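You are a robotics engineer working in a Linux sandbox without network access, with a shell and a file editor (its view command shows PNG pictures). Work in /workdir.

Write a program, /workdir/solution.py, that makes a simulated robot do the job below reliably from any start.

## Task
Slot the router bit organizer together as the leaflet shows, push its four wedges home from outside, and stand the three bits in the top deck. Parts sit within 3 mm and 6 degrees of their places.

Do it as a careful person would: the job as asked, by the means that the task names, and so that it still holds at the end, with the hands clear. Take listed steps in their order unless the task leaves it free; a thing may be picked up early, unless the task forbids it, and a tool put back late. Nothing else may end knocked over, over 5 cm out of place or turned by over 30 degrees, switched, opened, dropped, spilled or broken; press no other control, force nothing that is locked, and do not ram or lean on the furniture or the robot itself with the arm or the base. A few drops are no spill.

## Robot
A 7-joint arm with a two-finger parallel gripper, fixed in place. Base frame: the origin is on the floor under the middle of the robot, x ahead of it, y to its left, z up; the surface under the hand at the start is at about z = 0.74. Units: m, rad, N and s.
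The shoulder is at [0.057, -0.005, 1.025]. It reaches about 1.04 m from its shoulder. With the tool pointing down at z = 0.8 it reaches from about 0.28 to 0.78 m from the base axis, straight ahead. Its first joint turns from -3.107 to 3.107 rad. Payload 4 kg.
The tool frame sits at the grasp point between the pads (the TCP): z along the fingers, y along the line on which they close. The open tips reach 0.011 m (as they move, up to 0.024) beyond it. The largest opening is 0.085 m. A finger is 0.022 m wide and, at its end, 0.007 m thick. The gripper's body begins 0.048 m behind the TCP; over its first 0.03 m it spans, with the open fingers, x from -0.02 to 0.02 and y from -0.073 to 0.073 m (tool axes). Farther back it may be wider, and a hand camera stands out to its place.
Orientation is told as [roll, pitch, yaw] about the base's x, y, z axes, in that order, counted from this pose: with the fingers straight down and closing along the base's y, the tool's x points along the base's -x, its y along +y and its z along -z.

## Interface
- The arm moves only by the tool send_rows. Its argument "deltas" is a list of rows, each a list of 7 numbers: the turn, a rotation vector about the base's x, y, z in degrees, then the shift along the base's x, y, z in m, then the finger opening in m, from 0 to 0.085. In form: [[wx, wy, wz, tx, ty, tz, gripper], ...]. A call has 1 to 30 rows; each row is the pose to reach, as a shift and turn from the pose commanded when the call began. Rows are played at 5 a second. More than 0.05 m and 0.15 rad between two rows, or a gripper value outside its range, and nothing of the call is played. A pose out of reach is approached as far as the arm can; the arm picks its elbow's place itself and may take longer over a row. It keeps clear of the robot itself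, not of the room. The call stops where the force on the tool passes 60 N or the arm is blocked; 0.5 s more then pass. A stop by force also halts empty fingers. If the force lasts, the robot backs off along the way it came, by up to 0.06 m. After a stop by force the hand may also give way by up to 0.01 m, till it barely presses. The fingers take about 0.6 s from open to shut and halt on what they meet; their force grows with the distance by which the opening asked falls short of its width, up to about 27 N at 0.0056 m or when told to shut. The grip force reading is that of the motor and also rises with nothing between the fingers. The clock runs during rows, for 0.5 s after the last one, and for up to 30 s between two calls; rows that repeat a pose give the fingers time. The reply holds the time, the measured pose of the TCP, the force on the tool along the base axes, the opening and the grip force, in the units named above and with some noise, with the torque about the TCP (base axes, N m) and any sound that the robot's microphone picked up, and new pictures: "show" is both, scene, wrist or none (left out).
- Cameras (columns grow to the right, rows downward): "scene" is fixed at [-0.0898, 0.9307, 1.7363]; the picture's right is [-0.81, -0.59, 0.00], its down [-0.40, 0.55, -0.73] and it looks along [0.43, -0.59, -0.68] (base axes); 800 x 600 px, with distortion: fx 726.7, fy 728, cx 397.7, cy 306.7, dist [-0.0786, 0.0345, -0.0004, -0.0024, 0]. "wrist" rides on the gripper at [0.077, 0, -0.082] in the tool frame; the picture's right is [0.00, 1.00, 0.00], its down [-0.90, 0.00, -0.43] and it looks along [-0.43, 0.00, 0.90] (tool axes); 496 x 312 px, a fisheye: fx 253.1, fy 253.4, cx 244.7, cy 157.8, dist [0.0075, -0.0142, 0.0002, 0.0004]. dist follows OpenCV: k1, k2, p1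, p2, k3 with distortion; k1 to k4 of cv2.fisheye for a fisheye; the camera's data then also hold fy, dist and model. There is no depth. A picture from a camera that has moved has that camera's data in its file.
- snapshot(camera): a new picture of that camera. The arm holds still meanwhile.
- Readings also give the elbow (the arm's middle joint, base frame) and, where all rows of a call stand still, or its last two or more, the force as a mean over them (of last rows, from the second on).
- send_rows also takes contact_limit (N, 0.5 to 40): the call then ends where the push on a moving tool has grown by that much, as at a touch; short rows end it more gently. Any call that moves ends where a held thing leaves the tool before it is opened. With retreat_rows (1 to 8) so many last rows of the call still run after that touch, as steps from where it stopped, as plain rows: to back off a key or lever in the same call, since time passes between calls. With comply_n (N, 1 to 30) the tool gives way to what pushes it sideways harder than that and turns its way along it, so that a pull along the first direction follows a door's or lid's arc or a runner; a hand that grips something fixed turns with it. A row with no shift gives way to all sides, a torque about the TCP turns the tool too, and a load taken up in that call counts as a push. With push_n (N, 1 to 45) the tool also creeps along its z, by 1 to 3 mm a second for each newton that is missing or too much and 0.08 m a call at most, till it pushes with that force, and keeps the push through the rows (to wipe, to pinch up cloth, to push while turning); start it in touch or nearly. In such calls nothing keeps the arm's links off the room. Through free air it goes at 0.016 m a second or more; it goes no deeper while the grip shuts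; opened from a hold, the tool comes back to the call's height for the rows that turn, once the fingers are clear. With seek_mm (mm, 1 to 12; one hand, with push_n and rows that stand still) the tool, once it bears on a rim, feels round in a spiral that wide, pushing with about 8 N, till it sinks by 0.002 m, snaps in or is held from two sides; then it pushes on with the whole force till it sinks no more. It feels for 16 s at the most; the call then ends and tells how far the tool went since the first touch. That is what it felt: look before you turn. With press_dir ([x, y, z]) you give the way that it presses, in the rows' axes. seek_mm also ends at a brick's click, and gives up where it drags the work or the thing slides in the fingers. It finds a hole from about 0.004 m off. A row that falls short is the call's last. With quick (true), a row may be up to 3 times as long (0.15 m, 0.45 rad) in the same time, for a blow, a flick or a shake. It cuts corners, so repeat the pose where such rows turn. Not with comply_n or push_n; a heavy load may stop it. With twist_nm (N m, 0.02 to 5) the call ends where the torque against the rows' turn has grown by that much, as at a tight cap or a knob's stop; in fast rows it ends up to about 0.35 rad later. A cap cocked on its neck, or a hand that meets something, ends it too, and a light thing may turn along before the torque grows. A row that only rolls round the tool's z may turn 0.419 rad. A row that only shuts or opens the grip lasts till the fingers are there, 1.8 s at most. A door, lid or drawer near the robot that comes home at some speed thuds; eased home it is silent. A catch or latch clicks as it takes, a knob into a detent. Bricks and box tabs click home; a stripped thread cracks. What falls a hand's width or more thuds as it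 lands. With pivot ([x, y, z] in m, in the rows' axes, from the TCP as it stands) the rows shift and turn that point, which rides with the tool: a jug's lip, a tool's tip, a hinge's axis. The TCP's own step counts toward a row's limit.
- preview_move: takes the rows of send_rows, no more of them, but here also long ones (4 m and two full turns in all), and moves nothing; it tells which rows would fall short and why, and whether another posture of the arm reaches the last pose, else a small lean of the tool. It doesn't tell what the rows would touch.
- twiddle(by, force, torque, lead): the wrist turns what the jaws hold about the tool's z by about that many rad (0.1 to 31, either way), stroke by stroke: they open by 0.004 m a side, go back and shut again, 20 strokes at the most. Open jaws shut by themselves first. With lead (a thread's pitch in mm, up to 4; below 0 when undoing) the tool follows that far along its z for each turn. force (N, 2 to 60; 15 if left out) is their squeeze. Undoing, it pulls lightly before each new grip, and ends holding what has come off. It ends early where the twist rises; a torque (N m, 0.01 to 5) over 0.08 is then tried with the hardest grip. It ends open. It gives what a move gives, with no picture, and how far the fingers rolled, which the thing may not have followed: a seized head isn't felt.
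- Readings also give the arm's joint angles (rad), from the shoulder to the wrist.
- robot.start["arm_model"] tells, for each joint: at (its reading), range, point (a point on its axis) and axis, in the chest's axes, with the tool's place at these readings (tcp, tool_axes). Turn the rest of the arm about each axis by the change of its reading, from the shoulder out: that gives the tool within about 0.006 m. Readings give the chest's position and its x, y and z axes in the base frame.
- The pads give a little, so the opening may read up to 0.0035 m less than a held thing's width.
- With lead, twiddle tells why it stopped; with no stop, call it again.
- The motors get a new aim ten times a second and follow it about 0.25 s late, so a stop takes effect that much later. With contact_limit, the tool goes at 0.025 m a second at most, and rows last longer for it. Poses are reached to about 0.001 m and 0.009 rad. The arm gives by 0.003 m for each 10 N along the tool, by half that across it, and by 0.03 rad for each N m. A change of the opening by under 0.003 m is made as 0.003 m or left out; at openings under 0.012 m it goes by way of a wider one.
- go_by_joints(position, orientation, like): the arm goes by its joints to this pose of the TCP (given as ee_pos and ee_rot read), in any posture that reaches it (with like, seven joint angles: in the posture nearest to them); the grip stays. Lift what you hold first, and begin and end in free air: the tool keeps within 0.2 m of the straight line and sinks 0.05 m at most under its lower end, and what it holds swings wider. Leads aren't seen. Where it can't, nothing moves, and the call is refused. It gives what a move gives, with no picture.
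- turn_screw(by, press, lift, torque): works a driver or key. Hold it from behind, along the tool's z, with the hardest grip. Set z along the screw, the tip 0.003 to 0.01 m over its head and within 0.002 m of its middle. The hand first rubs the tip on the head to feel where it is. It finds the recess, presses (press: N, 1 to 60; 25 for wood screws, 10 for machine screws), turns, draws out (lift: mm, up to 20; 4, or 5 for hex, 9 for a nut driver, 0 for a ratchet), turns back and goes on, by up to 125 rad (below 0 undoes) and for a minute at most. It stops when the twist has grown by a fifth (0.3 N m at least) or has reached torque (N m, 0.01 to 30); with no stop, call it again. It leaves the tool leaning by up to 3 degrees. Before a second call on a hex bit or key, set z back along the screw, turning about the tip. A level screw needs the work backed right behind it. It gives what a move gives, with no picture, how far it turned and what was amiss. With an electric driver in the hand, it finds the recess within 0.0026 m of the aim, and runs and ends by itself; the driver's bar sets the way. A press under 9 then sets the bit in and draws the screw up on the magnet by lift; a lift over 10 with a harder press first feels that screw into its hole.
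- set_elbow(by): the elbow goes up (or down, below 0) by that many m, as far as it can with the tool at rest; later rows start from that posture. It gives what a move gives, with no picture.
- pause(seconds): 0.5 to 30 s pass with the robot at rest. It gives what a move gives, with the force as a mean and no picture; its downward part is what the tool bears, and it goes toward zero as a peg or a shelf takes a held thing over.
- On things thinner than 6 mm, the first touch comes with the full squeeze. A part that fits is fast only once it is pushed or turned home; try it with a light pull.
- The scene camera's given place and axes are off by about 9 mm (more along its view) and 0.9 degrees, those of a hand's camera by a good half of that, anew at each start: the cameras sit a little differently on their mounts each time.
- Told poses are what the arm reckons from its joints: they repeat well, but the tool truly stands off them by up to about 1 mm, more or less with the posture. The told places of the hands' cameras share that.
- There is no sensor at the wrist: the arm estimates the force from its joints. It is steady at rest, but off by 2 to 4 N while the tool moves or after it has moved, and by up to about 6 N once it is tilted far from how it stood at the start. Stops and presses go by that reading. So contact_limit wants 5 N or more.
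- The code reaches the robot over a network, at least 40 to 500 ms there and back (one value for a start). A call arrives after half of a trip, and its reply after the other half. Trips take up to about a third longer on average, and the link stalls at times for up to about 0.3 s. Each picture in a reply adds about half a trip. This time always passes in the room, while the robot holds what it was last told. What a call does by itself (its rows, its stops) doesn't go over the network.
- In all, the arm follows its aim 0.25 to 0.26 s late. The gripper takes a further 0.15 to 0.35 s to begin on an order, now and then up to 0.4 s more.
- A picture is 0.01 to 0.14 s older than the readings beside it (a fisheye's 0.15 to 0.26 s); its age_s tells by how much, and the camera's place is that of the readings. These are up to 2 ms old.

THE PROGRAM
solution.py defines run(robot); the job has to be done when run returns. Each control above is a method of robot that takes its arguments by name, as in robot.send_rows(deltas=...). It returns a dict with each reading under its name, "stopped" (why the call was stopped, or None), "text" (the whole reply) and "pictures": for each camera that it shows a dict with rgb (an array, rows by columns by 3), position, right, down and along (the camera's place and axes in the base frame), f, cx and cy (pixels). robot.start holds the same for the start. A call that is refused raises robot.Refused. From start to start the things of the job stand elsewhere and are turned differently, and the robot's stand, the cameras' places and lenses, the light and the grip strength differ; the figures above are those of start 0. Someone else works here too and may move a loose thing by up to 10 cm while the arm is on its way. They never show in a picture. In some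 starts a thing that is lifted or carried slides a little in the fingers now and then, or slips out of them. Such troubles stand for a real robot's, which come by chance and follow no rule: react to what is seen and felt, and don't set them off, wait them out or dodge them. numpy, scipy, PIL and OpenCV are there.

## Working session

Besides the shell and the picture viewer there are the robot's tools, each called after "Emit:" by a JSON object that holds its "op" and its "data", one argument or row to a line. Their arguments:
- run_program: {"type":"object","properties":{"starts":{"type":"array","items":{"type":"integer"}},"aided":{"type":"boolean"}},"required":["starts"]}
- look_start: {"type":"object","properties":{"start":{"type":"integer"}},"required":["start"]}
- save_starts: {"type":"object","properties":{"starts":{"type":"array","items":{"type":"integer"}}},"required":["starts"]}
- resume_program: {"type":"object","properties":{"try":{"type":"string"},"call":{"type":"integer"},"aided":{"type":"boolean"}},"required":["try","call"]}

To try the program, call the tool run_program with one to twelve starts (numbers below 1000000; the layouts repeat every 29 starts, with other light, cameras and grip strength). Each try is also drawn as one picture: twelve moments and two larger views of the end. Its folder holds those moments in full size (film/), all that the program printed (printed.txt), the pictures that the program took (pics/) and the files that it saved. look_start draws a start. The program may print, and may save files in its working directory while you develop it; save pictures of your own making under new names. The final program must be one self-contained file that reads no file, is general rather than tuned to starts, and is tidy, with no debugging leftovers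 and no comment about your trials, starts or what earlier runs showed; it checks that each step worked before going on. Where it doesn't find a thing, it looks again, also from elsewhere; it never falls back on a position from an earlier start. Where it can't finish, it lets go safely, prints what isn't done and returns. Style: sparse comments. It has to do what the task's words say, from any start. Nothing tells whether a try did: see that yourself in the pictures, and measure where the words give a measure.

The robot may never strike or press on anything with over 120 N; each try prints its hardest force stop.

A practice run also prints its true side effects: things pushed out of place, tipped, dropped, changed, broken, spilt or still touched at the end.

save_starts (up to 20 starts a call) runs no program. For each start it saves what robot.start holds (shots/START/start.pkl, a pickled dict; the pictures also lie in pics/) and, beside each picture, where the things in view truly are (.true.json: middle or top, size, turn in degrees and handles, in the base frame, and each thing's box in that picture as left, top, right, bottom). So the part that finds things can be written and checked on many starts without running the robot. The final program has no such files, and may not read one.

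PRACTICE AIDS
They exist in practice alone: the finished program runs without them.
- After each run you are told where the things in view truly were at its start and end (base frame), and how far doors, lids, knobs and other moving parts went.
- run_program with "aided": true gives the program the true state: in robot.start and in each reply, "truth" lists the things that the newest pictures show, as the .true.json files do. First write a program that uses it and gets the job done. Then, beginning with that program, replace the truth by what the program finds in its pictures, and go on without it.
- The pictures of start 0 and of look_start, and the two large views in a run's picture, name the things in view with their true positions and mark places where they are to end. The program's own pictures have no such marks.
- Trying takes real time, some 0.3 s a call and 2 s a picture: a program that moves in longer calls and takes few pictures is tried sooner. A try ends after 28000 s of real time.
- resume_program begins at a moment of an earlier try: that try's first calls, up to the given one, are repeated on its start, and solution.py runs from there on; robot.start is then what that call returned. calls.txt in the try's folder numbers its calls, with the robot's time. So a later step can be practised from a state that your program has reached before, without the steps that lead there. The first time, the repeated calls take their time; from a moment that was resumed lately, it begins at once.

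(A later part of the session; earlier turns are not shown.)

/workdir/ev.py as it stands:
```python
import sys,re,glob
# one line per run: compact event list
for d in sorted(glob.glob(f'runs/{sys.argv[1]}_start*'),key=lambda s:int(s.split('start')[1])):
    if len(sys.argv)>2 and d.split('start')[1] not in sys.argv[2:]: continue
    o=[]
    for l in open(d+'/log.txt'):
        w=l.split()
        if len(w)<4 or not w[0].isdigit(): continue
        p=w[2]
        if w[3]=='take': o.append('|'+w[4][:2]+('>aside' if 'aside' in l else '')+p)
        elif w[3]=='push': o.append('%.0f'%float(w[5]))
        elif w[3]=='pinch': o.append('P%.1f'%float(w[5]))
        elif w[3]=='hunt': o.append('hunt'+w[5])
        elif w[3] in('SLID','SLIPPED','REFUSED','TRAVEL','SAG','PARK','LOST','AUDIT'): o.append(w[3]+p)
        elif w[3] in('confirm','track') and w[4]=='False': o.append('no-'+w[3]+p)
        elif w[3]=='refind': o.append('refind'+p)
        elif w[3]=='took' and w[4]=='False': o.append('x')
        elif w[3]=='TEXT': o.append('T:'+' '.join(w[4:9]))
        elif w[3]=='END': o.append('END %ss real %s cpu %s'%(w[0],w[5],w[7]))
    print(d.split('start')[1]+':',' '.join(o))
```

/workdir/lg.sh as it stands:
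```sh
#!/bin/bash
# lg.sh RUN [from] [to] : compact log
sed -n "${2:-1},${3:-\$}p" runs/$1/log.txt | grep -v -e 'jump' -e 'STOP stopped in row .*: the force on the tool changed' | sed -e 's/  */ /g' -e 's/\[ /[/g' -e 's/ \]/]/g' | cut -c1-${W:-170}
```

Emit:
{"op": "run_program", "data": {
  "starts": [24,27,28,15,17,19,23,13,20,26],
  "aided": true
}}

```text
start 24: the program ran to its end; ended at 288 s after 119 calls; force stops 0; side effects: none; picture: runs/016_start24/film.png
truly, at the start (base frame, m): organizer floor middle [0.24, 0.509, 0.748], turned 128.0 degrees; stepped cheek middle [0.139, 0.627, 0.798], turned -45.0 degrees; stepped cheek middle [0.097, 0.669, 0.798], turned -45.0 degrees; notched rail middle [0.011, 0.723, 0.758], turned 87.0 degrees; drilled deck middle [0.389, 0.18, 0.746], turned -39.0 degrees; locking wedge middle [0.447, 0.475, 0.751], turned -111.0 degrees; locking wedge middle [0.655, 0.38, 0.75], turned 149.0 degrees; drilled deck middle [0.502, 0.183, 0.746], turned -48.0 degrees; locking wedge middle [0.389, 0.292, 0.75], turned 37.0 degrees; locking wedge middle [0.543, 0.239, 0.75], turned -86.0 degrees; red router bit middle [0.637, 0.458, 0.762], turned 14.0 degrees; yellow router bit middle [0.72, 0.414, 0.765], turned -18.0 degrees; blue router bit middle [0.698, 0.313, 0.766], turned -4.0 degrees
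truly, at the end (base frame, m): organizer floor middle [0.24, 0.509, 0.748], turned 128.0 degrees; stepped cheek middle [0.191, 0.566, 0.799], turned -52.0 degrees; stepped cheek middle [0.097, 0.669, 0.798], turned -45.0 degrees; notched rail middle [0.011, 0.723, 0.758], turned 87.0 degrees; drilled deck middle [0.389, 0.18, 0.746], turned -39.0 degrees; locking wedge middle [0.447, 0.475, 0.751], turned -111.0 degrees; locking wedge middle [0.655, 0.38, 0.75], turned 149.0 degrees; drilled deck middle [0.502, 0.183, 0.746], turned -48.0 degrees; locking wedge middle [0.389, 0.292, 0.75], turned 37.0 degrees; locking wedge middle [0.543, 0.239, 0.75], turned -86.0 degrees; red router bit middle [0.637, 0.458, 0.762], turned 14.0 degrees; yellow router bit middle [0.72, 0.414, 0.765], turned -18.0 degrees; blue router bit middle [0.698, 0.313, 0.766], turned -4.0 degrees
Stopped: the cheek was not found.
Not done: right cheek, rail, lower deck, top deck, lower wedge of the left cheek, lower wedge of the right cheek, top wedge of the left cheek, top wedge of the right cheek, red bit, yellow bit, blue bit

start 27: the program ran to its end; ended at 688 s after 344 calls; force stops 0; side effects: none; picture: runs/016_start27/film.png
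truly, at the start (base frame, m): organizer floor middle [0.492, 0.2, 0.748], turned -71.0 degrees; stepped cheek middle [0.491, 0.395, 0.798], turned -90.0 degrees; stepped cheek middle [0.491, 0.455, 0.798], turned -90.0 degrees; notched rail middle [0.514, 0.58, 0.758], turned -156.0 degrees; drilled deck middle [0.341, -0.151, 0.746], turned -87.0 degrees; locking wedge middle [0.329, 0.156, 0.75], turned -59.0 degrees; locking wedge middle [0.461, 0.028, 0.752], turned -23.0 degrees; drilled deck middle [0.474, -0.143, 0.746], turned -117.0 degrees; locking wedge middle [0.537, 0.023, 0.752], turned -46.0 degrees; locking wedge middle [0.66, 0.11, 0.75], turned 97.0 degrees; red router bit middle [0.628, 0.228, 0.762], turned 73.0 degrees; yellow router bit middle [0.705, -0.126, 0.765], turned -9.0 degrees; blue router bit middle [0.751, -0.109, 0.766], turned 11.0 degrees; leaflet middle [0.814, 0.23, 0.873], turned -95.0 degrees
truly, at the end (base frame, m): organizer floor middle [0.491, 0.199, 0.748], turned -71.0 degrees; stepped cheek middle [0.464, 0.269, 0.798], turned -72.0 degrees; stepped cheek middle [0.512, 0.127, 0.798], turned -71.0 degrees; notched rail middle [0.442, 0.183, 0.772], turned 108.0 degrees; drilled deck middle [0.521, 0.209, 0.83], turned -71.0 degrees; locking wedge middle [0.497, 0.282, 0.846], turned 108.0 degrees; locking wedge middle [0.546, 0.137, 0.846], turned -71.0 degrees; drilled deck middle [0.465, 0.191, 0.796], turned -71.0 degrees; locking wedge middle [0.49, 0.117, 0.812], turned -72.0 degrees; locking wedge middle [0.44, 0.264, 0.812], turned 109.0 degrees; red router bit middle [0.508, 0.25, 0.83], turned 77.0 degrees; yellow router bit middle [0.521, 0.21, 0.833], turned 24.0 degrees; blue router bit middle [0.535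, 0.17, 0.834], turned 45.0 degrees; leaflet middle [0.814, 0.23, 0.873], turned -95.0 degrees
The organizer is built and the bits stand in it.

start 28: the program ran to its end; ended at 491 s after 234 calls; force stops 0; side effects: none; picture: runs/016_start28/film.png
truly, at the start (base frame, m): organizer floor middle [0.437, -0.003, 0.748], turned -89.0 degrees; stepped cheek middle [0.491, 0.245, 0.798], turned -90.0 degrees; stepped cheek middle [0.491, 0.305, 0.798], turned -90.0 degrees; notched rail middle [0.536, 0.404, 0.758], turned -160.0 degrees; drilled deck middle [0.367, -0.353, 0.746], turned -85.0 degrees; locking wedge middle [0.563, 0.074, 0.752], turned 38.0 degrees; locking wedge middle [0.753, -0.316, 0.75], turned 123.0 degrees; drilled deck middle [0.488, -0.276, 0.746], turned -85.0 degrees; locking wedge middle [0.577, 0.148, 0.752], turned 160.0 degrees; locking wedge middle [0.557, -0.471, 0.75], turned 55.0 degrees; red router bit middle [0.738, -0.2, 0.762], turned -154.0 degrees; yellow router bit middle [0.552, -0.364, 0.765], turned 123.0 degrees; blue router bit middle [0.637, -0.01, 0.766], turned -173.0 degrees; leaflet middle [0.811, 0.118, 0.873], turned -82.0 degrees
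truly, at the end (base frame, m): organizer floor middle [0.434, -0.003, 0.748], turned -89.0 degrees; stepped cheek middle [0.43, 0.072, 0.799], turned -89.0 degrees; stepped cheek middle [0.432, -0.078, 0.799], turned -89.0 degrees; notched rail middle [0.382, -0.004, 0.772], turned 91.0 degrees; drilled deck middle [0.466, -0.003, 0.83], turned -89.0 degrees; locking wedge middle [0.465, 0.074, 0.846], turned 91.0 degrees; locking wedge middle [0.753, -0.316, 0.75], turned 123.0 degrees; drilled deck middle [0.407, -0.004, 0.796], turned -89.0 degrees; locking wedge middle [0.409, -0.082, 0.812], turned -89.0 degrees; locking wedge middle [0.405, 0.074, 0.812], turned 91.0 degrees; red router bit middle [0.738, -0.2, 0.762], turned -154.0 degrees; yellow router bit middle [0.552, -0.364, 0.765], turned 123.0 degrees; blue router bit middle [0.637, -0.01, 0.766], turned -173.0 degrees; leaflet middle [0.811, 0.118, 0.873], turned -82.0 degrees
Stopped: the wedge lies where it cannot be gripped.
Not done: top wedge of the right cheek, red bit, yellow bit, blue bit

start 15: the program ran to its end; ended at 657 s after 313 calls; force stops 0; side effects: none; picture: runs/016_start15/film.png
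truly, at the start (base frame, m): organizer floor middle [0.365, 0.411, 0.748], turned 164.0 degrees; stepped cheek middle [0.21, 0.485, 0.798], turned -45.0 degrees; stepped cheek middle [0.167, 0.528, 0.798], turned -45.0 degrees; notched rail middle [0.064, 0.691, 0.758], turned -136.0 degrees; drilled deck middle [0.483, 0.016, 0.746], turned -51.0 degrees; locking wedge middle [0.79, 0.064, 0.75], turned 179.0 degrees; locking wedge middle [0.571, 0.318, 0.75], turned -5.0 degrees; drilled deck middle [0.622, 0.114, 0.746], turned -62.0 degrees; locking wedge middle [0.249, 0.246, 0.75], turned 76.0 degrees; locking wedge middle [0.313, 0.222, 0.751], turned 20.0 degrees; red router bit middle [0.768, 0.24, 0.762], turned -71.0 degrees; yellow router bit middle [0.483, 0.237, 0.767], turned 180.0 degrees; blue router bit middle [0.546, 0.159, 0.751], turned 127.0 degrees; leaflet middle [0.625, 0.535, 0.873], turned -37.0 degrees
truly, at the end (base frame, m): organizer floor middle [0.368, 0.409, 0.748], turned 165.0 degrees; stepped cheek middle [0.294, 0.424, 0.799], turned -15.0 degrees; stepped cheek middle [0.439, 0.386, 0.799], turned -15.0 degrees; notched rail middle [0.354, 0.358, 0.772], turned 165.0 degrees; drilled deck middle [0.375, 0.439, 0.83], turned -15.0 degrees; locking wedge middle [0.79, 0.064, 0.75], turned 179.0 degrees; locking wedge middle [0.435, 0.362, 0.812], turned -15.0 degrees; drilled deck middle [0.36, 0.381, 0.796], turned -15.0 degrees; locking wedge middle [0.285, 0.401, 0.812], turned 165.0 degrees; locking wedge middle [0.45, 0.419, 0.846], turned -15.0 degrees; red router bit middle [0.768, 0.24, 0.762], turned -71.0 degrees; yellow router bit middle [0.483, 0.237, 0.767], turned 180.0 degrees; blue router bit middle [0.536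, 0.162, 0.748], turned 141.0 degrees; leaflet middle [0.625, 0.535, 0.873], turned -37.0 degrees
Stopped: the wedge lies where it cannot be gripped.
Not done: top wedge of the left cheek, red bit, yellow bit, blue bit

start 17: the program ran to its end; ended at 702 s after 370 calls; force stops 0; side effects: none; picture: runs/016_start17/film.png
truly, at the start (base frame, m): organizer floor middle [0.343, 0.507, 0.748], turned -47.0 degrees; stepped cheek middle [0.21, 0.627, 0.798], turned -45.0 degrees; stepped cheek middle [0.167, 0.669, 0.798], turned -45.0 degrees; notched rail middle [0.002, 0.722, 0.758], turned -72.0 degrees; drilled deck middle [0.535, 0.105, 0.746], turned -50.0 degrees; locking wedge middle [0.431, 0.576, 0.75], turned -37.0 degrees; locking wedge middle [0.42, 0.36, 0.752], turned 104.0 degrees; drilled deck middle [0.551, 0.208, 0.746], turned -43.0 degrees; locking wedge middle [0.566, 0.292, 0.75], turned 6.0 degrees; locking wedge middle [0.767, 0.421, 0.75], turned 134.0 degrees; red router bit middle [0.761, 0.176, 0.762], turned 27.0 degrees; yellow router bit middle [0.808, 0.364, 0.765], turned 38.0 degrees; blue router bit middle [0.677, 0.277, 0.766], turned 65.0 degrees
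truly, at the end (base frame, m): organizer floor middle [0.343, 0.506, 0.748], turned -47.0 degrees; stepped cheek middle [0.289, 0.559, 0.798], turned -47.0 degrees; stepped cheek middle [0.392, 0.449, 0.798], turned -47.0 degrees; notched rail middle [0.305, 0.471, 0.772], turned -47.0 degrees; drilled deck middle [0.366, 0.528, 0.83], turned -47.0 degrees; locking wedge middle [0.419, 0.471, 0.846], turned -47.0 degrees; locking wedge middle [0.269, 0.544, 0.812], turned 133.0 degrees; drilled deck middle [0.323, 0.488, 0.796], turned -47.0 degrees; locking wedge middle [0.376, 0.431, 0.812], turned -47.0 degrees; locking wedge middle [0.313, 0.584, 0.846], turned 133.0 degrees; red router bit middle [0.338, 0.559, 0.83], turned 89.0 degrees; yellow router bit middle [0.366, 0.528, 0.833], turned 96.0 degrees; blue router bit middle [0.395, 0.497, 0.834], turned 92.0 degrees
The organizer is built and the bits stand in it.

start 19: the program ran to its end; ended at 655 s after 347 calls; force stops 0; side effects: none; picture: runs/016_start19/film.png
truly, at the start (base frame, m): organizer floor middle [0.286, 0.402, 0.748], turned -129.0 degrees; stepped cheek middle [0.174, 0.591, 0.798], turned -45.0 degrees; stepped cheek middle [0.132, 0.634, 0.798], turned -45.0 degrees; notched rail middle [0.084, 0.752, 0.758], turned -114.0 degrees; drilled deck middle [0.431, 0.137, 0.746], turned -52.0 degrees; locking wedge middle [0.501, 0.316, 0.751], turned 133.0 degrees; locking wedge middle [0.537, 0.153, 0.75], turned -91.0 degrees; drilled deck middle [0.689, 0.159, 0.746], turned 31.0 degrees; locking wedge middle [0.552, 0.239, 0.75], turned -43.0 degrees; locking wedge middle [0.493, 0.378, 0.752], turned -32.0 degrees; red router bit middle [0.415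, 0.538, 0.762], turned 119.0 degrees; yellow router bit middle [0.489, 0.24, 0.765], turned -18.0 degrees; blue router bit middle [0.585, 0.052, 0.766], turned -145.0 degrees; leaflet middle [0.618, 0.609, 0.873], turned -38.0 degrees
truly, at the end (base frame, m): organizer floor middle [0.286, 0.4, 0.748], turned -130.0 degrees; stepped cheek middle [0.241, 0.341, 0.798], turned 50.0 degrees; stepped cheek middle [0.337, 0.456, 0.798], turned 50.0 degrees; notched rail middle [0.326, 0.367, 0.772], turned 50.0 degrees; drilled deck middle [0.262, 0.42, 0.83], turned 50.0 degrees; locking wedge middle [0.258, 0.323, 0.812], turned -130.0 degrees; locking wedge middle [0.213, 0.361, 0.846], turned -130.0 degrees; drilled deck middle [0.308, 0.383, 0.796], turned 50.0 degrees; locking wedge middle [0.312, 0.48, 0.846], turned 50.0 degrees; locking wedge middle [0.357, 0.442, 0.812], turned 50.0 degrees; red router bit middle [0.235, 0.388, 0.83], turned 123.0 degrees; yellow router bit middle [0.262, 0.42, 0.833], turned 16.0 degrees; blue router bit middle [0.289, 0.452, 0.834], turned -95.0 degrees
The organizer is built and the bits stand in it.

start 23: the program ran to its end; ended at 836 s after 415 calls; force stops 0; side effects: none; picture: runs/016_start23/film.png
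truly, at the start (base frame, m): organizer floor middle [0.176, 0.386, 0.748], turned -55.0 degrees; stepped cheek middle [0.139, 0.556, 0.798], turned -45.0 degrees; stepped cheek middle [0.097, 0.599, 0.798], turned -45.0 degrees; notched rail middle [0.11, 0.733, 0.758], turned -107.0 degrees; drilled deck middle [0.456, 0.078, 0.746], turned 117.0 degrees; locking wedge middle [0.435, 0.275, 0.752], turned 118.0 degrees; locking wedge middle [0.365, 0.398, 0.752], turned -43.0 degrees; drilled deck middle [0.616, 0.124, 0.746], turned 124.0 degrees; locking wedge middle [0.4, 0.329, 0.752], turned -25.0 degrees; locking wedge middle [0.429, 0.413, 0.752], turned 149.0 degrees; red router bit middle [0.54, 0.256, 0.762], turned -167.0 degrees; yellow router bit middle [0.669, 0.45, 0.765], turned 58.0 degrees; blue router bit middle [0.333, 0.233, 0.768], turned 148.0 degrees; leaflet middle [0.453, 0.631, 0.873], turned -47.0 degrees
truly, at the end (base frame, m): organizer floor middle [0.177, 0.386, 0.748], turned -55.0 degrees; stepped cheek middle [0.132, 0.446, 0.798], turned -55.0 degrees; stepped cheek middle [0.217, 0.323, 0.798], turned -55.0 degrees; notched rail middle [0.134, 0.356, 0.772], turned 125.0 degrees; drilled deck middle [0.203, 0.404, 0.83], turned 125.0 degrees; locking wedge middle [0.11, 0.434, 0.812], turned 125.0 degrees; locking wedge middle [0.199, 0.307, 0.812], turned -55.0 degrees; drilled deck middle [0.155, 0.37, 0.796], turned 125.0 degrees; locking wedge middle [0.248, 0.34, 0.846], turned -56.0 degrees; locking wedge middle [0.16, 0.467, 0.846], turned 125.0 degrees; red router bit middle [0.18, 0.439, 0.83], turned -117.0 degrees; yellow router bit middle [0.204, 0.404, 0.833], turned 123.0 degrees; blue router bit middle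 [0.228, 0.369, 0.834], turned 167.0 degrees; leaflet middle [0.453, 0.631, 0.873], turned -47.0 degrees
The organizer is built and the bits stand in it.

start 13: the program ran to its end; ended at 744 s after 362 calls; force stops 0; side effects: none; picture: runs/016_start13/film.png
truly, at the start (base frame, m): organizer floor middle [0.496, 0.107, 0.748], turned 9.0 degrees; stepped cheek middle [0.441, 0.295, 0.798], turned -90.0 degrees; stepped cheek middle [0.441, 0.355, 0.798], turned -90.0 degrees; notched rail middle [0.544, 0.54, 0.758], turned -162.0 degrees; drilled deck middle [0.31, -0.101, 0.746], turned -77.0 degrees; locking wedge middle [0.477, -0.04, 0.752], turned -76.0 degrees; locking wedge middle [0.664, -0.289, 0.75], turned 111.0 degrees; drilled deck middle [0.365, -0.4, 0.746], turned 28.0 degrees; locking wedge middle [0.67, -0.338, 0.75], turned 177.0 degrees; locking wedge middle [0.549, -0.114, 0.751], turned 38.0 degrees; red router bit middle [0.322, -0.289, 0.762], turned 111.0 degrees; yellow router bit middle [0.51, -0.24, 0.765], turned -152.0 degrees; blue router bit middle [0.564, -0.064, 0.766], turned 54.0 degrees
truly, at the end (base frame, m): organizer floor middle [0.496, 0.107, 0.748], turned 10.0 degrees; stepped cheek middle [0.57, 0.116, 0.798], turned 10.0 degrees; stepped cheek middle [0.423, 0.091, 0.798], turned 10.0 degrees; notched rail middle [0.505, 0.055, 0.772], turned 10.0 degrees; drilled deck middle [0.491, 0.137, 0.83], turned 10.0 degrees; locking wedge middle [0.415, 0.124, 0.846], turned -170.0 degrees; locking wedge middle [0.424, 0.066, 0.812], turned -171.0 degrees; drilled deck middle [0.501, 0.079, 0.796], turned 10.0 degrees; locking wedge middle [0.577, 0.092, 0.812], turned 10.0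 degrees; locking wedge middle [0.568, 0.15, 0.846], turned 9.0 degrees; red router bit middle [0.45, 0.131, 0.83], turned -179.0 degrees; yellow router bit middle [0.491, 0.137, 0.833], turned -112.0 degrees; blue router bit middle [0.533, 0.145, 0.834], turned 78.0 degrees; leaflet middle [0.759, 0.03, 0.873], turned -87.0 degrees
The organizer is built and the bits stand in it.

start 20: the program ran to its end; ended at 146 s after 55 calls; force stops 0; side effects: none; picture: runs/016_start20/film.png
truly, at the start (base frame, m): organizer floor middle [0.33, 0.5, 0.748], turned 136.0 degrees; stepped cheek middle [0.174, 0.591, 0.798], turned -45.0 degrees; stepped cheek middle [0.132, 0.634, 0.798], turned -45.0 degrees; notched rail middle [0.072, 0.797, 0.758], turned -92.0 degrees; drilled deck middle [0.433, 0.122, 0.746], turned -43.0 degrees; locking wedge middle [0.67, 0.372, 0.75], turned 94.0 degrees; locking wedge middle [0.237, 0.299, 0.75], turned -28.0 degrees; drilled deck middle [0.51, 0.27, 0.747], turned 166.0 degrees; locking wedge middle [0.721, 0.318, 0.75], turned -87.0 degrees; locking wedge middle [0.61, 0.076, 0.75], turned 18.0 degrees; red router bit middle [0.706, 0.468, 0.762], turned -162.0 degrees; yellow router bit middle [0.657, 0.207, 0.765], turned 114.0 degrees; blue router bit middle [0.558, 0.125, 0.766], turned 49.0 degrees
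truly, at the end (base frame, m): organizer floor middle [0.33, 0.5, 0.748], turned 136.0 degrees; stepped cheek middle [0.174, 0.591, 0.798], turned -45.0 degrees; stepped cheek middle [0.132, 0.634, 0.798], turned -45.0 degrees; notched rail middle [0.072, 0.797, 0.758], turned -92.0 degrees; drilled deck middle [0.433, 0.122, 0.746], turned -43.0 degrees; locking wedge middle [0.67, 0.372, 0.75], turned 94.0 degrees; locking wedge middle [0.237, 0.299, 0.75], turned -28.0 degrees; drilled deck middle [0.51, 0.27, 0.747], turned 166.0 degrees; locking wedge middle [0.61, 0.076, 0.75], turned 18.0 degrees; red router bit middle [0.706, 0.468, 0.762], turned -162.0 degrees; yellow router bit middle [0.657, 0.207, 0.765], turned 114.0 degrees; blue router bit middle [0.558, 0.125, 0.766], turned 49.0 degrees
Stopped: the cheek was not found.
Not done: left cheek, right cheek, rail, lower deck, top deck, lower wedge of the left cheek, lower wedge of the right cheek, top wedge of the left cheek, top wedge of the right cheek, red bit, yellow bit, blue bit

start 26: the program ran to its end; ended at 719 s after 376 calls; force stops 0; side effects: none; picture: runs/016_start26/film.png
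truly, at the start (base frame, m): organizer floor middle [0.35, 0.491, 0.748], turned -45.0 degrees; stepped cheek middle [0.174, 0.662, 0.798], turned -45.0 degrees; stepped cheek middle [0.132, 0.705, 0.798], turned -45.0 degrees; notched rail middle [0.153, 0.456, 0.758], turned 127.0 degrees; drilled deck middle [0.503, 0.105, 0.746], turned 128.0 degrees; locking wedge middle [0.473, 0.533, 0.751], turned -152.0 degrees; locking wedge middle [0.541, 0.41, 0.75], turned 114.0 degrees; drilled deck middle [0.591, 0.249, 0.746], turned 48.0 degrees; locking wedge middle [0.261, 0.368, 0.75], turned 56.0 degrees; locking wedge middle [0.747, 0.252, 0.75], turned 99.0 degrees; red router bit middle [0.3, 0.332, 0.762], turned 162.0 degrees; yellow router bit middle [0.584, 0.348, 0.765], turned -170.0 degrees; blue router bit middle [0.707, 0.194, 0.766], turned 131.0 degrees
truly, at the end (base frame, m): organizer floor middle [0.35, 0.491, 0.748], turned -45.0 degrees; stepped cheek middle [0.294, 0.542, 0.798], turned -45.0 degrees; stepped cheek middle [0.401, 0.436, 0.798], turned -45.0 degrees; notched rail middle [0.313, 0.455, 0.772], turned 135.0 degrees; drilled deck middle [0.372, 0.514, 0.83], turned 135.0 degrees; locking wedge middle [0.315, 0.57, 0.846], turned 141.0 degrees; locking wedge middle [0.275, 0.527, 0.812], turned 135.0 degrees; drilled deck middle [0.33, 0.472, 0.796], turned 135.0 degrees; locking wedge middle [0.385, 0.417, 0.812], turned -45.0 degrees; locking wedge middle [0.427, 0.459, 0.846], turned -45.0 degrees; red router bit middle [0.343, 0.544, 0.83], turned 177.0 degrees; yellow router bit middle [0.372, 0.514, 0.833], turned -140.0 degrees; blue router bit middle [0.403, 0.484, 0.834], turned 176.0 degrees; leaflet middle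 [0.479, 0.764, 0.873], turned -55.0 degrees
The organizer is built and the bits stand in it.
```

```bash
cd /workdir && python ev.py 016 && ./lg.sh 016_start20 | cut -c1-150 | head -30; ./lg.sh 016_start24 | cut -c1-150 | head -60
```

```text
13: |chp9 1 |chp18 -1 |rap27 -0 |dep36 0 |dep45 no-confirmp47 hunt0.79 refindp50 x |dep50 0 |wep59 13 P29.5 |wep67 x |wep71 12 P29.5 |wep79 12 P29.5 |wep87 13 P29.5 |blp95 28 -0 |yep104 1 |rep113 0 AUDITp122 END 744s real 754 cpu 64
15: |chp9 1 |chp18 SLIDp23 0 |rap27 SLIPPEDp31 hunt0.29 refindp34 |rap34 0 |dep43 SLIPPEDp47 hunt0.79 refindp50 |dep50 SLIPPEDp54 hunt0.8 refindp57 |dep57 31 30 30 0 1 |dep72 -1 |wep81 13 P29.7 |wep89 13 P29.7 |wep97 12 P29.7 END 656s real 687 cpu 71
17: |chp9 1 |chp18 1 |rap27 -0 |dep36 0 |dep45 1 |wep54 12 P29.7 |wep62 12 P29.7 |we>asidep70 |wep75 11 P29.7 |we>asidep83 |wep88 12 P29.7 |blp96 1 |rep105 2 |yep114 2 AUDITp123 END 702s real 743 cpu 67
19: |chp9 -1 |chp18 -0 |rap27 -0 |dep36 1 |dep45 28 0 |wep54 SAGp59 12 P29.6 |wep62 x |wep66 12 P29.6 |wep74 SAGp79 12 P29.6 |wep82 SAGp87 12 P29.6 |yep90 2 |rep99 1 |blp108 2 AUDITp117 END 655s real 700 cpu 60
20: hunt0.29 hunt0.28 hunt0.26 refindp24 END 146s real 226 cpu 57
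23: |chp9 T:heard: thud SLIPPEDp13 hunt0.67 refindp16 |ch>asidep16 SLIPPEDp20 hunt0.53 refindp23 |ch>asidep23 |ch>asidep28 SLIDp33 |chp33 2 |chp42 -1 |rap51 -1 |dep60 0 |dep69 SLIDp74 0 |wep78 12 P29.5 |wep86 12 P29.5 |wep94 12 P29.5 |wep102 12 P29.5 |rep110 1 |blp119 1 |yep128 2 AUDITp137 END 836s real 809 cpu 79
24: |chp9 no-confirmp12 x |chp12 no-confirmp13 hunt0.35 hunt0.37 hunt0.36 refindp28 x |chp28 0 hunt0.28 hunt0.35 hunt0.28 refindp52 END 288s real 365 cpu 87
26: |chp9 0 |chp18 1 |rap27 0 |dep36 -1 |dep45 0 |wep54 12 P29.6 |wep62 12 P29.6 |wep70 11 P29.6 |we>asidep78 |wep83 12 P29.6 |yep91 1 |blp100 2 |rep109 4 1 |yep118 1 AUDITp127 END 719s real 768 cpu 68
27: |chp9 1 |chp18 1 |rap27 SLIDp33 -2 |dep36 0 |dep45 -0 |wep54 12 P29.7 |wep62 12 P29.7 |wep70 12 P29.7 |wep78 11 P29.7 |yep86 1 |rep95 1 |blp104 1 AUDITp113 END 688s real 717 cpu 59
28: |chp9 12 2 |chp18 1 |rap27 1 |dep36 -0 |dep45 no-confirmp47 hunt0.74 refindp50 x |dep50 -0 |wep59 12 P29.6 |wep67 12 P29.6 |wep75 12 P29.6 END 491s real 549 cpu 48
42 c22 p9 survey [-1.11 0.57 -7.55 -0.31 -0.27 -0.28] ['floor', 'deck', 'deck', 'red bit', 'blue bit', 'wedge', 'wedge', 'wedge', 'wedge', 'block', 'l
42 c22 p9 FILL 0 ['left cheek', 'right cheek']
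85 c30 p12 trk s [0.77 0.77 2.] F [-0.4 -0.5 -2.1]
85 c30 p12 track True [0.13 0.1 -0.13 -0. 0.01 0.01]
85 c30 p12 hunt s 0.29 F [-0.4 -0.5 -2.1]
106 c42 p18 hunt s 0.28 F [-0.2 -0.3 -1.7]
132 c54 p24 hunt s 0.26 F [0.9 -0.1 1.]
132 c54 p24 refind cheek False [328. 496. 798.] [0. 0. 1.]
146 c55 p24 END real 226 cpu 57
40 c20 p9 survey [-0.8 1.11 2.57 0.21 0.35 -0.] ['floor', 'cheek', 'cheek', 'deck', 'deck', 'rail', 'red bit', 'yellow bit', 'blue bit', 'wedge', 'wed
40 c20 p9 FILL 0 ['left cheek', 'right cheek']
40 c20 p9 take cheek [138. 623. 801.] cost 0.0 lean 1 open 30/24 seat [0. 8. 70.5] -> left cheek
70 c22 p10 conf s [0.38 0.42 0.8 0.] F [-0.3 0.7 0.]
70 c22 p10 confirm True [-1.68 3.01 -0.28 1.51 1.17 -0.97] z 743.9
72 c24 p11 conf s [0.39 0.42 0.8 0.] F [-0.2 0.7 -0.6]
72 c24 p11 confirm True [-1.05 -0.18 -1.3 0.29 0.09 -0.4] z 742.4
79 c28 p12 conf s [0.29 0.21 0.8 0.] F [-0.8 1.1 -0.3]
79 c28 p12 confirm False [0. 0. 0. 0. 0. 0.] z 742.4
83 c30 p12 took False opening 30.1
83 c30 p12 FILL 1 ['left cheek', 'right cheek']
83 c30 p12 take cheek [96. 666. 803.] cost 0.0 lean 1 open 30/24 seat [0. 8. 70.5] -> left cheek
86 c32 p13 conf s [0.37 0.41 0.8 0.] F [-0.9 1.3 -0.3]
86 c32 p13 confirm False [-0. 0. 0. 0. 0. 0.] z 746.4
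104 c40 p16 trk s [0.93 0.93 2.] F [-1.2 -0.3 -1.4]
104 c40 p16 track True [0.26 -0.7 -0. 0.02 0.1 0.03]
104 c40 p16 hunt s 0.35 F [-1.2 -0.3 -1.4]
127 c52 p22 hunt s 0.37 F [-1.3 1.1 -0.6]
155 c64 p28 hunt s 0.36 F [0. 1. 0.4]
155 c64 p28 refind cheek False [96. 666. 803.] [-0.02 0.01 1.]
155 c64 p28 took False opening 85.1
155 c64 p28 FILL 2 ['left cheek', 'right cheek']
155 c64 p28 take cheek [138. 625. 800.] cost 0.0 lean 3 open 30/24 seat [0. 8. 70.5] -> left cheek
170 c66 p29 conf s [0.5 0.69 0.8 0.] F [-1.8 -0.1 -1.]
170 c66 p29 confirm True [-0.43 0.52 -0.37 -1. -0.18 0.99] z 742.8
173 c68 p30 conf s [0.71 0.84 0.8 0.] F [-0.2 1.4 0.2]
173 c68 p30 confirm True [1.26 -0.8 -1.07 -1.33 -1.68 0.85] z 742.8
179 c72 p31 conf s [0.68 0.83 0.8 0.] F [0.1 1. 0.4]
179 c72 p31 confirm True [0.24 -0.21 -0.21 -0.51 -0.26 -0.14] z 742.7
182 c74 p32 gripped d [0.08 -0.06 -0.18 0.02 0.15 0.18] s 0.66 F [-0.7 0.3 -0.1]
184 c75 p32 took True opening 12.0
187 c77 p33 inhand d [0.16 0. -0.35 0. 0.12 0.] s [0.72 0.72] F [-0.6 1.6 -1.]
187 c77 p33 trk s [0.89 0.89 2.] F [-0.6 1.6 -1.]
187 c77 p33 track True [-0.2 0.48 -0.02 0.04 -0.03 0.01]
187 c77 p33 miss astray 0.77 short 42.94 F [-0.6 1.6 -1.]
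190 c79 p34 inhand d [0.12 0. 0.17 0. 0.08 0.] s [0.67 0.67] F [-0.8 1.4 0.1]
190 c79 p34 trk s [0.89 0.89 2.] F [-0.8 1.4 0.1]
190 c79 p34 track True [-0.09 0.09 0.01 -0.11 -0.01 -0.05]
190 c79 p34 miss astray 0.43 short 15.13 F [-0.8 1.4 0.1]
194 c80 p34 push short 0.03 off [-0.34 0.55 0.03] rot [-0.03 -0.03 0.22] F [-1.5 -0.7 4.5]
194 c81 p35 inhand d [0.1 0. 0.07 0. 0.2 0.] s [0.67 0.67] F [-1.5 -0.7 4.5]
194 c81 p35 trk s [0.82 0.82 2.] F [-1.5 -0.7 4.5]
194 c81 p35 track True [-0.02 -0.01 0.12 0.05 -0.03 0.09]
194 c81 p35 miss astray 0.94 short -0.04 F [-1.5 -0.7 4.5]
202 c86 p37 trk s [0.92 0.92 2.] F [-0.8 1.1 -2.9]
202 c86 p37 track True [0.21 -0.35 -0.36 -0.01 0.13 -0.03]
202 c86 p37 conf s [0.63 0.85 0.8 0.] F [-0.8 1.1 -2.9]
202 c86 p37 confirm True [-0.41 0.75 -0.4 0.36 -0.31 -0.04] z 741.7
202 c86 p37 FILL 3 ['left cheek', 'right cheek']
202 c86 p37 adopt left cheek astray 1.1 short -0.43 F [-0.8 1.1 -2.9]
202 c86 p37 FILL 4 ['right cheek']
220 c94 p40 trk s [0.81 0.81 2.] F [0. 0.9 -0.3]
220 c94 p40 track True [-0.14 0.32 -0.04 0.02 -0.19 -0.03]
220 c94 p40 hunt s 0.28 F [0. 0.9 -0.3]
244 c106 p46 hunt s 0.35 F [0.2 0.4 -1.1]
273 c118 p52 hunt s 0.28 F [-0.5 2.5 -0.4]
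273 c118 p52 refind cheek False [237. 506. 798.] [-0. -0. 1.]
288 c119 p52 END real 365 cpu 87
```

```bash
cd /workdir && cat src/f_find.py src/f_hunt.py
```

```text
# ---------------------------------------------------------------- finding things by colour

# Redness, yellowness and brightness, as log ratios to the green bench top.
PALE = (0.08, 0.48), (-0.25, 0.5), (0.08, 9)
BROWN = (0.27, 0.68), (0.1, 0.65), (-9, 0.55)
COLOURS = {
    'bench': ((-0.15, 0.09), (-0.1, 0.1), (-0.8, 9)),
    'floor': PALE, 'deck': PALE, 'rack': BROWN, 'block': BROWN,
    'leaflet': ((0.08, 0.6), (-0.25, 0.6), (-0.6, 9)),
    'rail': ((0.48, 1.0), (0.06, 0.65), (-9, 9)),
    'wedge': ((0.22, 0.7), (-0.07, 0.28), (-9, 0.1)),
    'red bit': ((0.55, 9), (-0.4, 0.1), (-9, 9)),
    'yellow bit': ((0.1, 0.7), (0.55, 9), (-9, 9)),
    'blue bit': ((-9, 0.12), (-9, -0.3), (-9, 9)),
}
QUARTER = np.pi / 2
UPRIGHT, UPSIDE_DOWN = np.eye(4), turn(EX, np.pi)
ON_SIDES = [turn(EX, QUARTER), turn(EX, -QUARTER)]
RESTS = {'deck': [UPRIGHT, ON_SIDES[0]], 'rail': [UPRIGHT, ON_SIDES[0], UPSIDE_DOWN],
         'wedge': [UPRIGHT, *ON_SIDES, UPSIDE_DOWN, turn(EY, QUARTER), turn(EY, 209 * DEG)],
         'red bit': [UPRIGHT, ON_SIDES[0], UPSIDE_DOWN], 'yellow bit': [UPRIGHT, ON_SIDES[0]],
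         'blue bit': [UPRIGHT, ON_SIDES[0]]}


def bench_colour(view):
    """The colour of the green bench top in this picture, if enough of it shows."""
    red, green, blue = np.moveaxis(view.smooth, -1, 0)
    likely = (green > red) & (green > blue) & (green * green > 1.14 * red * blue) & (green > 50)
    return np.median(view.smooth[likely], 0) if likely.mean() > 0.04 else None


def tints(view, bench):
    red, green, blue = np.moveaxis(np.log((view.smooth + 4) / (bench + 4)), -1, 0)
    return red - green, green - blue, green


def membership(view, kind):
    grades = [np.minimum(value - low, high - value) for value, (low, high) in zip(view.tints, COLOURS[kind])]
    return (0.5 + np.min(grades, 0) / 0.08).clip(0, 1).astype(np.float32)


def silhouette(view, body):
    if view.sights is None:
        rows, columns = view.rgb.shape[:2]
        view.sights = view.rays(np.stack(np.meshgrid(np.arange(columns), np.arange(rows)), -1)) @ view.pose[:3, :3]
    camera = view.pose
    middle = apply(inverse(camera), body.middle)
    distance = np.linalg.norm(middle)
    mask = view.sights @ middle > np.sqrt(max(distance ** 2 - body.radius ** 2, 0))
    mask[mask] = body.hides(apply(camera, view.sights[mask] * (distance + body.radius)), camera[:3, 3])
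    return mask


def grown(mask, pixels):
    return cv2.dilate(mask.astype(np.uint8), cv2.getStructuringElement(cv2.MORPH_ELLIPSE, (2 * pixels + 1,) * 2)) > 0


def evidence(view, kind, known):
    """How well each pixel has the kind's colour; NaN where the hand or a known body is seen."""
    image = membership(view, kind)
    hidden = np.zeros(image.shape, bool)
    for body in [*view.covers, *known]:
        key = id(body.solids[0]), body.pose.tobytes(), view.mount.tobytes()
        if key not in view.masks:
            view.masks[key] = ndimage.binary_fill_holes(silhouette(view, body))
        hidden |= view.masks[key]
    image[grown(hidden, 2)] = np.nan
    return image


def painted(body):
    """The portion that has the kind's colour."""
    return Body(body.kind, body.solids[1:], body.pose) if body.kind in BITS else body


def overlap(body, views, images):
    """Intersection over union of the body's silhouettes with the coloured areas there."""
    both = either = 0.0
    for view, image in zip(views, images):
        mask = silhouette(view, painted(body))
        if mask.any():
            inside = image[mask]
            around = image[grown(mask, int(np.clip(np.sqrt(mask.sum()) / 3, 3, 9))) & ~mask]
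            both += np.nansum(inside)
            either += np.isfinite(inside).sum() + np.nansum(around)
    return (both + 7) / (either + 10)


class Plan:
    """A grid over part of the bench, onto which the views are laid at chosen heights."""

    def __init__(self, low, high, cell):
        self.cell = cell
        self.xy = np.stack(np.meshgrid(np.arange(low[0], high[0], cell), np.arange(low[1], high[1], cell)), -1)

    def cropped(self, area, *maps):
        """The plan, an area and more maps on it, cut down to that area with a border."""
        window = ndimage.find_objects(grown(area, 25).astype(int))[0]
        xy = self.xy[window]
        return Plan(xy[0, 0], xy[-1, -1] + self.cell / 2, self.cell), area[window], *(m[window] for m in maps)

    def mosaic(self, views, images, z):
        points = np.dstack([self.xy, np.full(self.xy.shape[:2], z)])
        total, count = np.zeros((2, *self.xy.shape[:2]), np.float32)
        for view, image in zip(views, images):
            uv = view.project(points)
            value = np.where(view.within(uv), view.sample(uv, image), np.nan)
            total += np.nan_to_num(value)
            count += np.isfinite(value)
        return total / (count + 0.2)

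    def stencil(self, xy, reach):
        """Positive on a cross-section, negative on a band around it."""
        size = int(reach / self.cell) + 6
        mask = np.zeros((2 * size + 1,) * 2, np.uint8)
        cells = np.round(xy / self.cell).astype(int) + size
        mask[cells[:, 1], cells[:, 0]] = 1
        mask = ndimage.binary_fill_holes(cv2.morphologyEx(mask, cv2.MORPH_CLOSE, np.ones((5, 5), np.uint8)))
        band = grown(mask, 4) & ~grown(mask, 1)
        return (mask / mask.sum() - 0.7 * band / band.sum()).astype(np.float32)

    def guesses(self, body, views, images, ground, allowed):
        """Likely poses of a body that rests on the ground as it is turned now, with their scores."""
        cloud = painted(body).cloud
        if body.kind == 'leaflet':
            cloud = cloud[cloud[:, 1] < -0.04] * [1, 1, 0]
        seat = -np.r_[(cloud.min(0) + cloud.max(0))[:2] / 2, body.cloud[:, 2].min()]
        cloud = cloud + seat
        cloud[:, :2] *= 1 - self.cell / 2 / cloud.max(0)[:2]
        low, high = cloud[:, 2].min(), cloud[:, 2].max()
        levels = [high] if high - low < 0.015 else low + (high - low) * np.array([0.15, 0.5, 0.85])
        reach = np.linalg.norm(cloud[:, :2], axis=1).max()
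        layers = [(self.mosaic(views, images, ground + z), self.stencil(cloud[np.abs(cloud[:, 2] - z) < 0.005, :2], reach))
                  for z in levels]
        yaws = np.linspace(0, 360, 2 * int(np.clip(reach / self.cell * 1.5, 6, 45)), endpoint=False)
        scores = np.zeros((len(yaws), *allowed.shape), np.float32)
        for k, yaw in enumerate(yaws):
            for mosaic, stencil in layers:
                spin = cv2.getRotationMatrix2D((len(stencil) // 2,) * 2, -yaw, 1)
                scores[k] += cv2.filter2D(mosaic, -1, cv2.warpAffine(stencil, spin, stencil.shape),
                                          borderType=cv2.BORDER_CONSTANT) * allowed / len(layers)
        best = scores.max(0)
        peaks = np.argwhere((best == ndimage.maximum_filter(best, int(min(reach, 0.03) / self.cell) * 2 + 1)) & (best > 0.15))
        return [(best[i, j], flat(*self.xy[i, j], ground, yaws[scores[:, i, j].argmax()] * DEG), shift(*seat) @ body.pose)
                for i, j in peaks]


def resting(body, lift=1.5 * MM, tilt=2 * DEG):
    """Prior spreads of a body that lies on something level."""
    up = body.pose[2, :3] ** 2
    return np.r_[np.sqrt(up * lift ** 2 + (1 - up) * (8 * MM) ** 2), np.sqrt(up * (8 * DEG) ** 2 + (1 - up) * tilt ** 2)]


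def rate(body, views, images, known, reaches=(6, 4, 2.5, 1.5)):
    """Fit the body where it is guessed and tell how well edges and colours bear it out."""
    fit = Fit([body], [resting(body)], views, known, reaches=reaches)
    return fit.matched.sum() / (fit.sighted.sum() + 4) * overlap(body, views, images)


def search(body, views, known, plan, allowed, spots, grounds):
    """The body's best rated pose at each of the likeliest spots, best first."""
    masked = [other for other in known if len(grounds) == 1 or other.kind in (body.kind, 'leaflet')]
    images = [evidence(view, body.kind, masked) for view in views]
    guesses = [guess for rest in RESTS.get(body.kind, [UPRIGHT]) for ground in grounds
               for guess in plan.guesses(body.at(rest), views, images, ground, allowed)]
    guesses.sort(key=lambda guess: -guess[0])
    found = []
    while guesses and len(found) < spots:
        top, centre, _ = guesses[0]
        here = [np.linalg.norm((place - centre)[:2, 3]) < 0.022 for _, place, _ in guesses]
        trials = [body.at(place @ turn(EZ, yaw) @ rest) for score, place, rest in itertools.compress(guesses, here)
                  if score > 0.55 * top for yaw in headings(body.at(rest))]
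        found.append(best_of(trials, views, images, known))
        guesses = [guess for guess, near in zip(guesses, here) if not near]
    return sorted(found, key=lambda pair: -pair[0])


def headings(body):
    """The turns that a coloured patch doesn't tell apart."""
    upright = abs(body.pose[2, 2]) > 0.9
    if body.kind in BITS:
        return [0] if upright else np.arange(8) * np.pi / 4
    return [0] if body.kind in ('floor', 'deck', 'block') else [0, np.pi]


def best_of(trials, views, images, known):
    return max(((rate(trial, views, images, known), trial) for trial in trials), key=lambda pair: pair[0])


def bench_area(green):
    labels, _ = ndimage.label(ndimage.binary_opening(green, iterations=2))
    sizes = np.bincount(labels.ravel())
    cells = np.argwhere(green & (labels > 0) & (sizes[labels] > 0.1 * sizes[1:].max()))[:, ::-1]
    return cv2.fillConvexPoly(np.zeros(green.shape, np.uint8), cv2.convexHull(cells.astype(np.int32)), 1) > 0


def level_spin(body):
    """Turn a bit about its own axis so that its x is level."""
    if body.kind in BITS:
        up = body.pose[2, :3]
        angle = np.arctan2(-up[0], up[1]) if abs(up[2]) < 0.9 else -heading(body.pose) * np.sign(up[2])
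        body.pose = body.pose @ turn(EZ, angle)


def lookalikes(body):
    """The poses that a body may have been taken for from afar."""
    turns = [turn(EX, k * QUARTER) @ T for T in HALF_TURNS for k in range(4)][1:]
    pitches = [turn(EY, angle * DEG) for angle in (-29, -18, 18, 29) if body.pose[2, 2] < 0.5]
    turns = {'wedge': turns + pitches, 'rail': turns[:3], 'cheek': [], 'deck': []}.get(body.kind, [UPSIDE_DOWN])
    if body.kind in BITS and abs(body.pose[2, 2]) < 0.7:
        turns += [turn(body.pose[2, :3], angle * DEG) for angle in (-14, -9, -4.5, 4.5, 9, 14)]
    pivot = pose((painted(body).low + painted(body).high) / 2)
    others = [body.at(body.pose @ pivot @ T @ inverse(pivot)) for T in turns]
    return [shift(z=body.cloud[:, 2].min() - other.cloud[:, 2].min()) @ other.pose for other in others]


# ---------------------------------------------------------------- finding a fallen part, however it lies

class EdgeMap:
    """A view's edge pixels, each as its ray and the plane through the camera that holds the edge."""

    def __init__(self, view):
        self.view, self.eye = view, view.pose[:3, 3]
        slopes = np.stack([cv2.Sobel(cv2.GaussianBlur(view.smooth, (0, 0), 0.7), -1, *d) for d in ((1, 0), (0, 1))])
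        channel = (slopes ** 2).sum(0).argmax(-1)
        slopes = np.take_along_axis(slopes, channel[None, ..., None], -1)[..., 0]
        edges = cv2.Canny(*slopes.astype(np.int16), 16, 30, L2gradient=True) > 0
        edges &= ~grown(silhouette(view, view.covers[0]), 4)
        edges[0, 0] = True
        uv = np.argwhere(edges)[:, ::-1].astype(float)
        self.rays = view.rays(uv)
        self.planes = unit(np.cross(self.rays, view.rays(uv + unit(slopes[::-1, edges].T) * [1, -1])))
        gaps, nearest = ndimage.distance_transform_edt(~edges, return_indices=True)
        self.gaps, self.nearest = gaps.astype(np.float32), (np.cumsum(edges).reshape(edges.shape) - 1)[tuple(nearest)]

    def meet(self, points):
        """For each point, whether it's in the picture, how close an edge passes, and that edge's plane."""
        uv = self.view.project(points)
        inside = self.view.within(uv)
        columns, rows = np.moveaxis(np.round(uv * inside[..., None]).astype(int), -1, 0)
        planes = self.planes[self.nearest[rows, columns]]
        miss = ((points - self.eye) * planes).sum(-1)
        return inside, inside * (self.gaps[rows, columns] < 2) * np.exp(-(miss / (1.2 * MM)) ** 2), planes


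def edges_in_space(views, known, around, radius):
    """Points and directions of the edges on which the views agree, apart from those of known bodies."""
    maps, found = [EdgeMap(view) for view in views], [np.zeros((0, 6))]
    heights = TABLE + np.arange(-1.5, 150, 1.5) * MM
    for own in maps:
        steep = own.rays[:, 2] < -0.5
        rays, planes = own.rays[steep][::2], own.planes[steep][::2]
        points = own.eye + rays[:, None] * ((heights - own.eye[2]) / rays[:, 2:])[..., None]
        near = np.linalg.norm(points[:, 20, :2] - around[:2], axis=1) < radius
        points, planes = points[near], planes[near]
        sighted, votes = np.zeros((2, *points.shape[:2]))
        moments = np.zeros((*points.shape, 3)) + planes[:, None, :, None] * planes[:, None, None, :]
        for other in maps:
            if other is not own and len(points):
                inside, weight, normal = other.meet(points)
                sighted, votes = sighted + inside, votes + weight
                moments += weight[..., None, None] * normal[..., :, None] * normal[..., None, :]
        likely = votes > 1.1
        values, vectors = np.linalg.eigh(moments[likely])
        scores, directions = np.zeros(votes.shape), np.zeros(points.shape)
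        scores[likely] = (votes[likely] - 25 * values[:, 0]) / np.sqrt(sighted[likely]) * (values[:, 1] > 0.03)
        directions[likely] = vectors[..., 0]
        best = np.arange(len(points)), scores.argmax(1)
        found.append(np.c_[points[best], directions[best]][scores[best] > 0.7])
    found = np.vstack(found)
    found = found[np.unique(np.round(found[:, :3] / (3 * MM)), axis=0, return_index=True)[1]]
    strange = cKDTree(np.vstack([body.cloud for body in known])).query(found[:, :3])[0] > 5 * MM
    found = found[strange & (found[:, 2] > TABLE + 6 * MM)]
    if len(found) < 8:
        return np.zeros((2, 0, 3))
    _, near = cKDTree(found[:, :3]).query(found[:, :3], 8)
    steps = found[near, :3] - found[:, None, :3]
    inline = ((np.abs((found[near, 3:] * found[:, None, 3:]).sum(-1)) > 0.95) & (np.linalg.norm(steps, axis=-1) < 0.01)
              & (np.linalg.norm(np.cross(steps, found[:, None, 3:]), axis=-1) < 2 * MM))
    found = found[inline.sum(1) > 2]
    return found[:, :3], found[:, 3:]


def along(point, direction):
    """A frame at the point with its z along the direction."""
    x = unit(np.cross(direction, np.eye(3)[np.abs(direction).argmin()]))
    return pose(point, np.c_[x, np.cross(direction, x), direction])


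def settle(T, model, tree, points, directions):
    """Draw a pose onto the edges in space; how many of them it then explains, and the pose."""
    for reach in (7, 6, 4, 3, 2.5, 2):
        local = apply(inverse(T), points)
        distance, k = tree.query(local, distance_upper_bound=(reach + 1) * MM)
        near = np.isfinite(distance)
        near[near] = np.abs((directions[near] @ T[:3, :3] * model.tangents[k[near]]).sum(1)) > 0.9
        local, k = local[near], k[near]
        across = np.eye(3) - model.tangents[k, :, None] * model.tangents[k, None, :]
        J = np.concatenate([across, np.cross(local[:, None], across)], -1).reshape(-1, 6)
        miss = (across @ (local - model.points[k])[..., None]).ravel()
        T = T @ twist(np.linalg.solve(J.T @ J + np.diag([0.5] * 3 + [5e-4] * 3), J.T @ miss))
    return len(set(k)), T


def hunt(body, views, known, around, radius):
    """The pose of a flat part that best explains the strange edges in the views, with its rating."""
    points, directions = edges_in_space(views, known, around, radius)
    model, dice, cell = body.solids[0], np.random.default_rng(0), 4 * MM
    tree, size = cKDTree(model.points), int(2 * body.radius / cell) + 3
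    holds = np.array([turn(EZ, angle) @ inverse(along(point, sign * tangent)) for angle in np.arange(48) * np.pi / 24
                      for point, tangent in zip(model.points[::2], model.tangents[::2]) for sign in (1, -1)])
    probes = model.points[dice.permutation(len(model.points))[:70]]

    def cells(xyz):
        return (np.round(xyz / cell).astype(int).clip(-size, size) + size) @ (2 * size + 1) ** np.arange(3)

    probed = cells(probes @ holds[:, :3, :3].transpose(0, 2, 1) + holds[:, None, :3, 3])
    blur = (CORNERS - 0.5) * cell
    trials = []
    for seed in dice.permutation(len(points))[:250]:
        frame = along(points[seed], directions[seed])
        grid = np.zeros((2 * size + 1) ** 3, np.uint8)
        grid[cells(apply(inverse(frame), points)[:, None] + blur)] = 1
        trials.append(settle(frame @ holds[grid[probed].sum(1).argmax()], model, tree, points, directions))
    rivals = []
    for _, T in sorted(trials, key=lambda pair: -pair[0]):
        trial = body.at(T)
        if len(rivals) < 12 and trial.cloud[:, 2].min() > TABLE - 4 * MM and all(moved(T, r.pose, body) > 0.005 for r in rivals):
            rivals.append(trial)
    fits = [Fit([trial], [np.repeat([3 * MM, 3 * DEG], 3)], views, known, reaches=(4, 2.5, 1.5)) for trial in rivals]
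    return max([(0, body)] + [(fit.mean(fit.clarity, 100), fit.bodies[0]) for fit in fits], key=lambda pair: pair[0])
```

```bash
cd /workdir && cat rv.py hb.py && python rv.py 016_start20 "[0,1,2,3,4,5]" 3 1.0 && cp v/a.jpg v/a20.jpg && python rv.py 016_start24 "[3,4,5,9,10,11,12,28,29]" 3 1.0
```

```text
from dev import *
def run_views(run):
    D=pickle.load(open(f'runs/{run}/dev.pkl','rb')); F=[f for f in sorted(glob.glob(f'runs/{run}/pics/*wrist.png'),key=lambda f:int(f.split('/')[-1].split('_')[0]))][-len(D['looks']):]
    return D,F
def get(D,F,i,nxt=True):
    l=D['looks'][i]; p=json.load(open(F[i][:-3]+'json')); p['rgb']=cv2.imread(F[i])[:,:,::-1].copy()
    n=D['looks'][min(i+1,len(F)-1)] if nxt else l
    v=View(p,np.array(n['mount'])); v.hand=l['hand']
    v.covers=[hand_body(v.hand,l['opening'],bool(l['held']))]; v.tints=tints(v,np.array(l['colour']))
    kinds=[s.kind for st in leaflet_steps() for s in st]
    built=([part('floor',np.array(n['floor']))] if n['floor'] else [])+[part(k,np.array(T)) for k,T in zip(kinds,n['slots']) if T]
    loose=[part(k,np.array(T)) for k,T in n['loose']]; sc=[part(k,np.array(T)) for k,T in n['scenery']]
    h=n['held'] if l['held'] and n['held'] else l['held']; held=[part(h[0],v.hand@np.array(h[1]))] if h else []
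    return v,built,loose,sc,held
if __name__=='__main__':
    D,F=run_views(sys.argv[1]); ims=[]; sc=float(sys.argv[4]) if len(sys.argv)>4 else 1; raw=len(sys.argv)>5
    for i in eval(sys.argv[2]):
        v,a,b,c,d=get(D,F,i); im=overlay(v,a+b+c+d,sc=sc,crop=False) if not raw else cv2.resize(v.rgb[::-1,::-1,::-1],None,fx=sc,fy=sc,interpolation=cv2.INTER_CUBIC); cv2.putText(im,str(i+1),(5,20),0,.6,(0,0,255),2); ims.append(im)
    grid(ims,int(sys.argv[3]),'v/a.jpg')
from rv import *
def episodes(runs):
    """each hold: kind, first seat, [(idx, true offset in tool mm)]"""
    for r in runs:
        D,F=run_views(r); L=D['looks']; ep=None
        for i,l in enumerate(L):
            if not l['held']:
                if ep: yield ep
                ep=None; continue
            if ep is None: ep=dict(run=r,kind=l['held'][0],seat=np.array(l['held'][1]),D=D,F=F,looks=[])
            b=part(ep['kind'],l['hand']@ep['seat']); n=L[min(i+1,len(L)-1)]; e=b.at(l['hand']@np.array((n['held'] or l['held'])[1]))
            ts=sorted([t for t in l['truth'] if NAMES.get(t['name'])==b.kind and np.linalg.norm(t['centre']-b.middle)<.04],key=lambda t:np.linalg.norm(t['centre']-b.middle))
            ep['looks'].append((i,(ts[0]['centre']-b.middle)@l['hand'][:3,:3]*1e3 if ts else np.full(3,np.nan),(e.middle-b.middle)@l['hand'][:3,:3]*1e3))
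        if ep: yield ep
RUNS=lambda pat:[r[5:] for r in sorted(glob.glob(f'runs/{pat}_start*'))]
if __name__=='__main__':
    for ep in episodes(RUNS(sys.argv[1])):
        t=np.array([l[1] for l in ep['looks']]); e=np.array([l[2] for l in ep['looks']]); t=t-t[0]
        if np.nanmax(np.abs(t))>2.2 or np.abs(e).max()>1.4: print(ep['run'][4:],ep['kind'],'p%d'%(ep['looks'][0][0]+1),'true',' '.join('%.0f,%.0f'%(a[0],a[2]) for a in t[1:]),'| est',' '.join('%.0f,%.0f'%(a[0],a[2]) for a in e[1:]))
```

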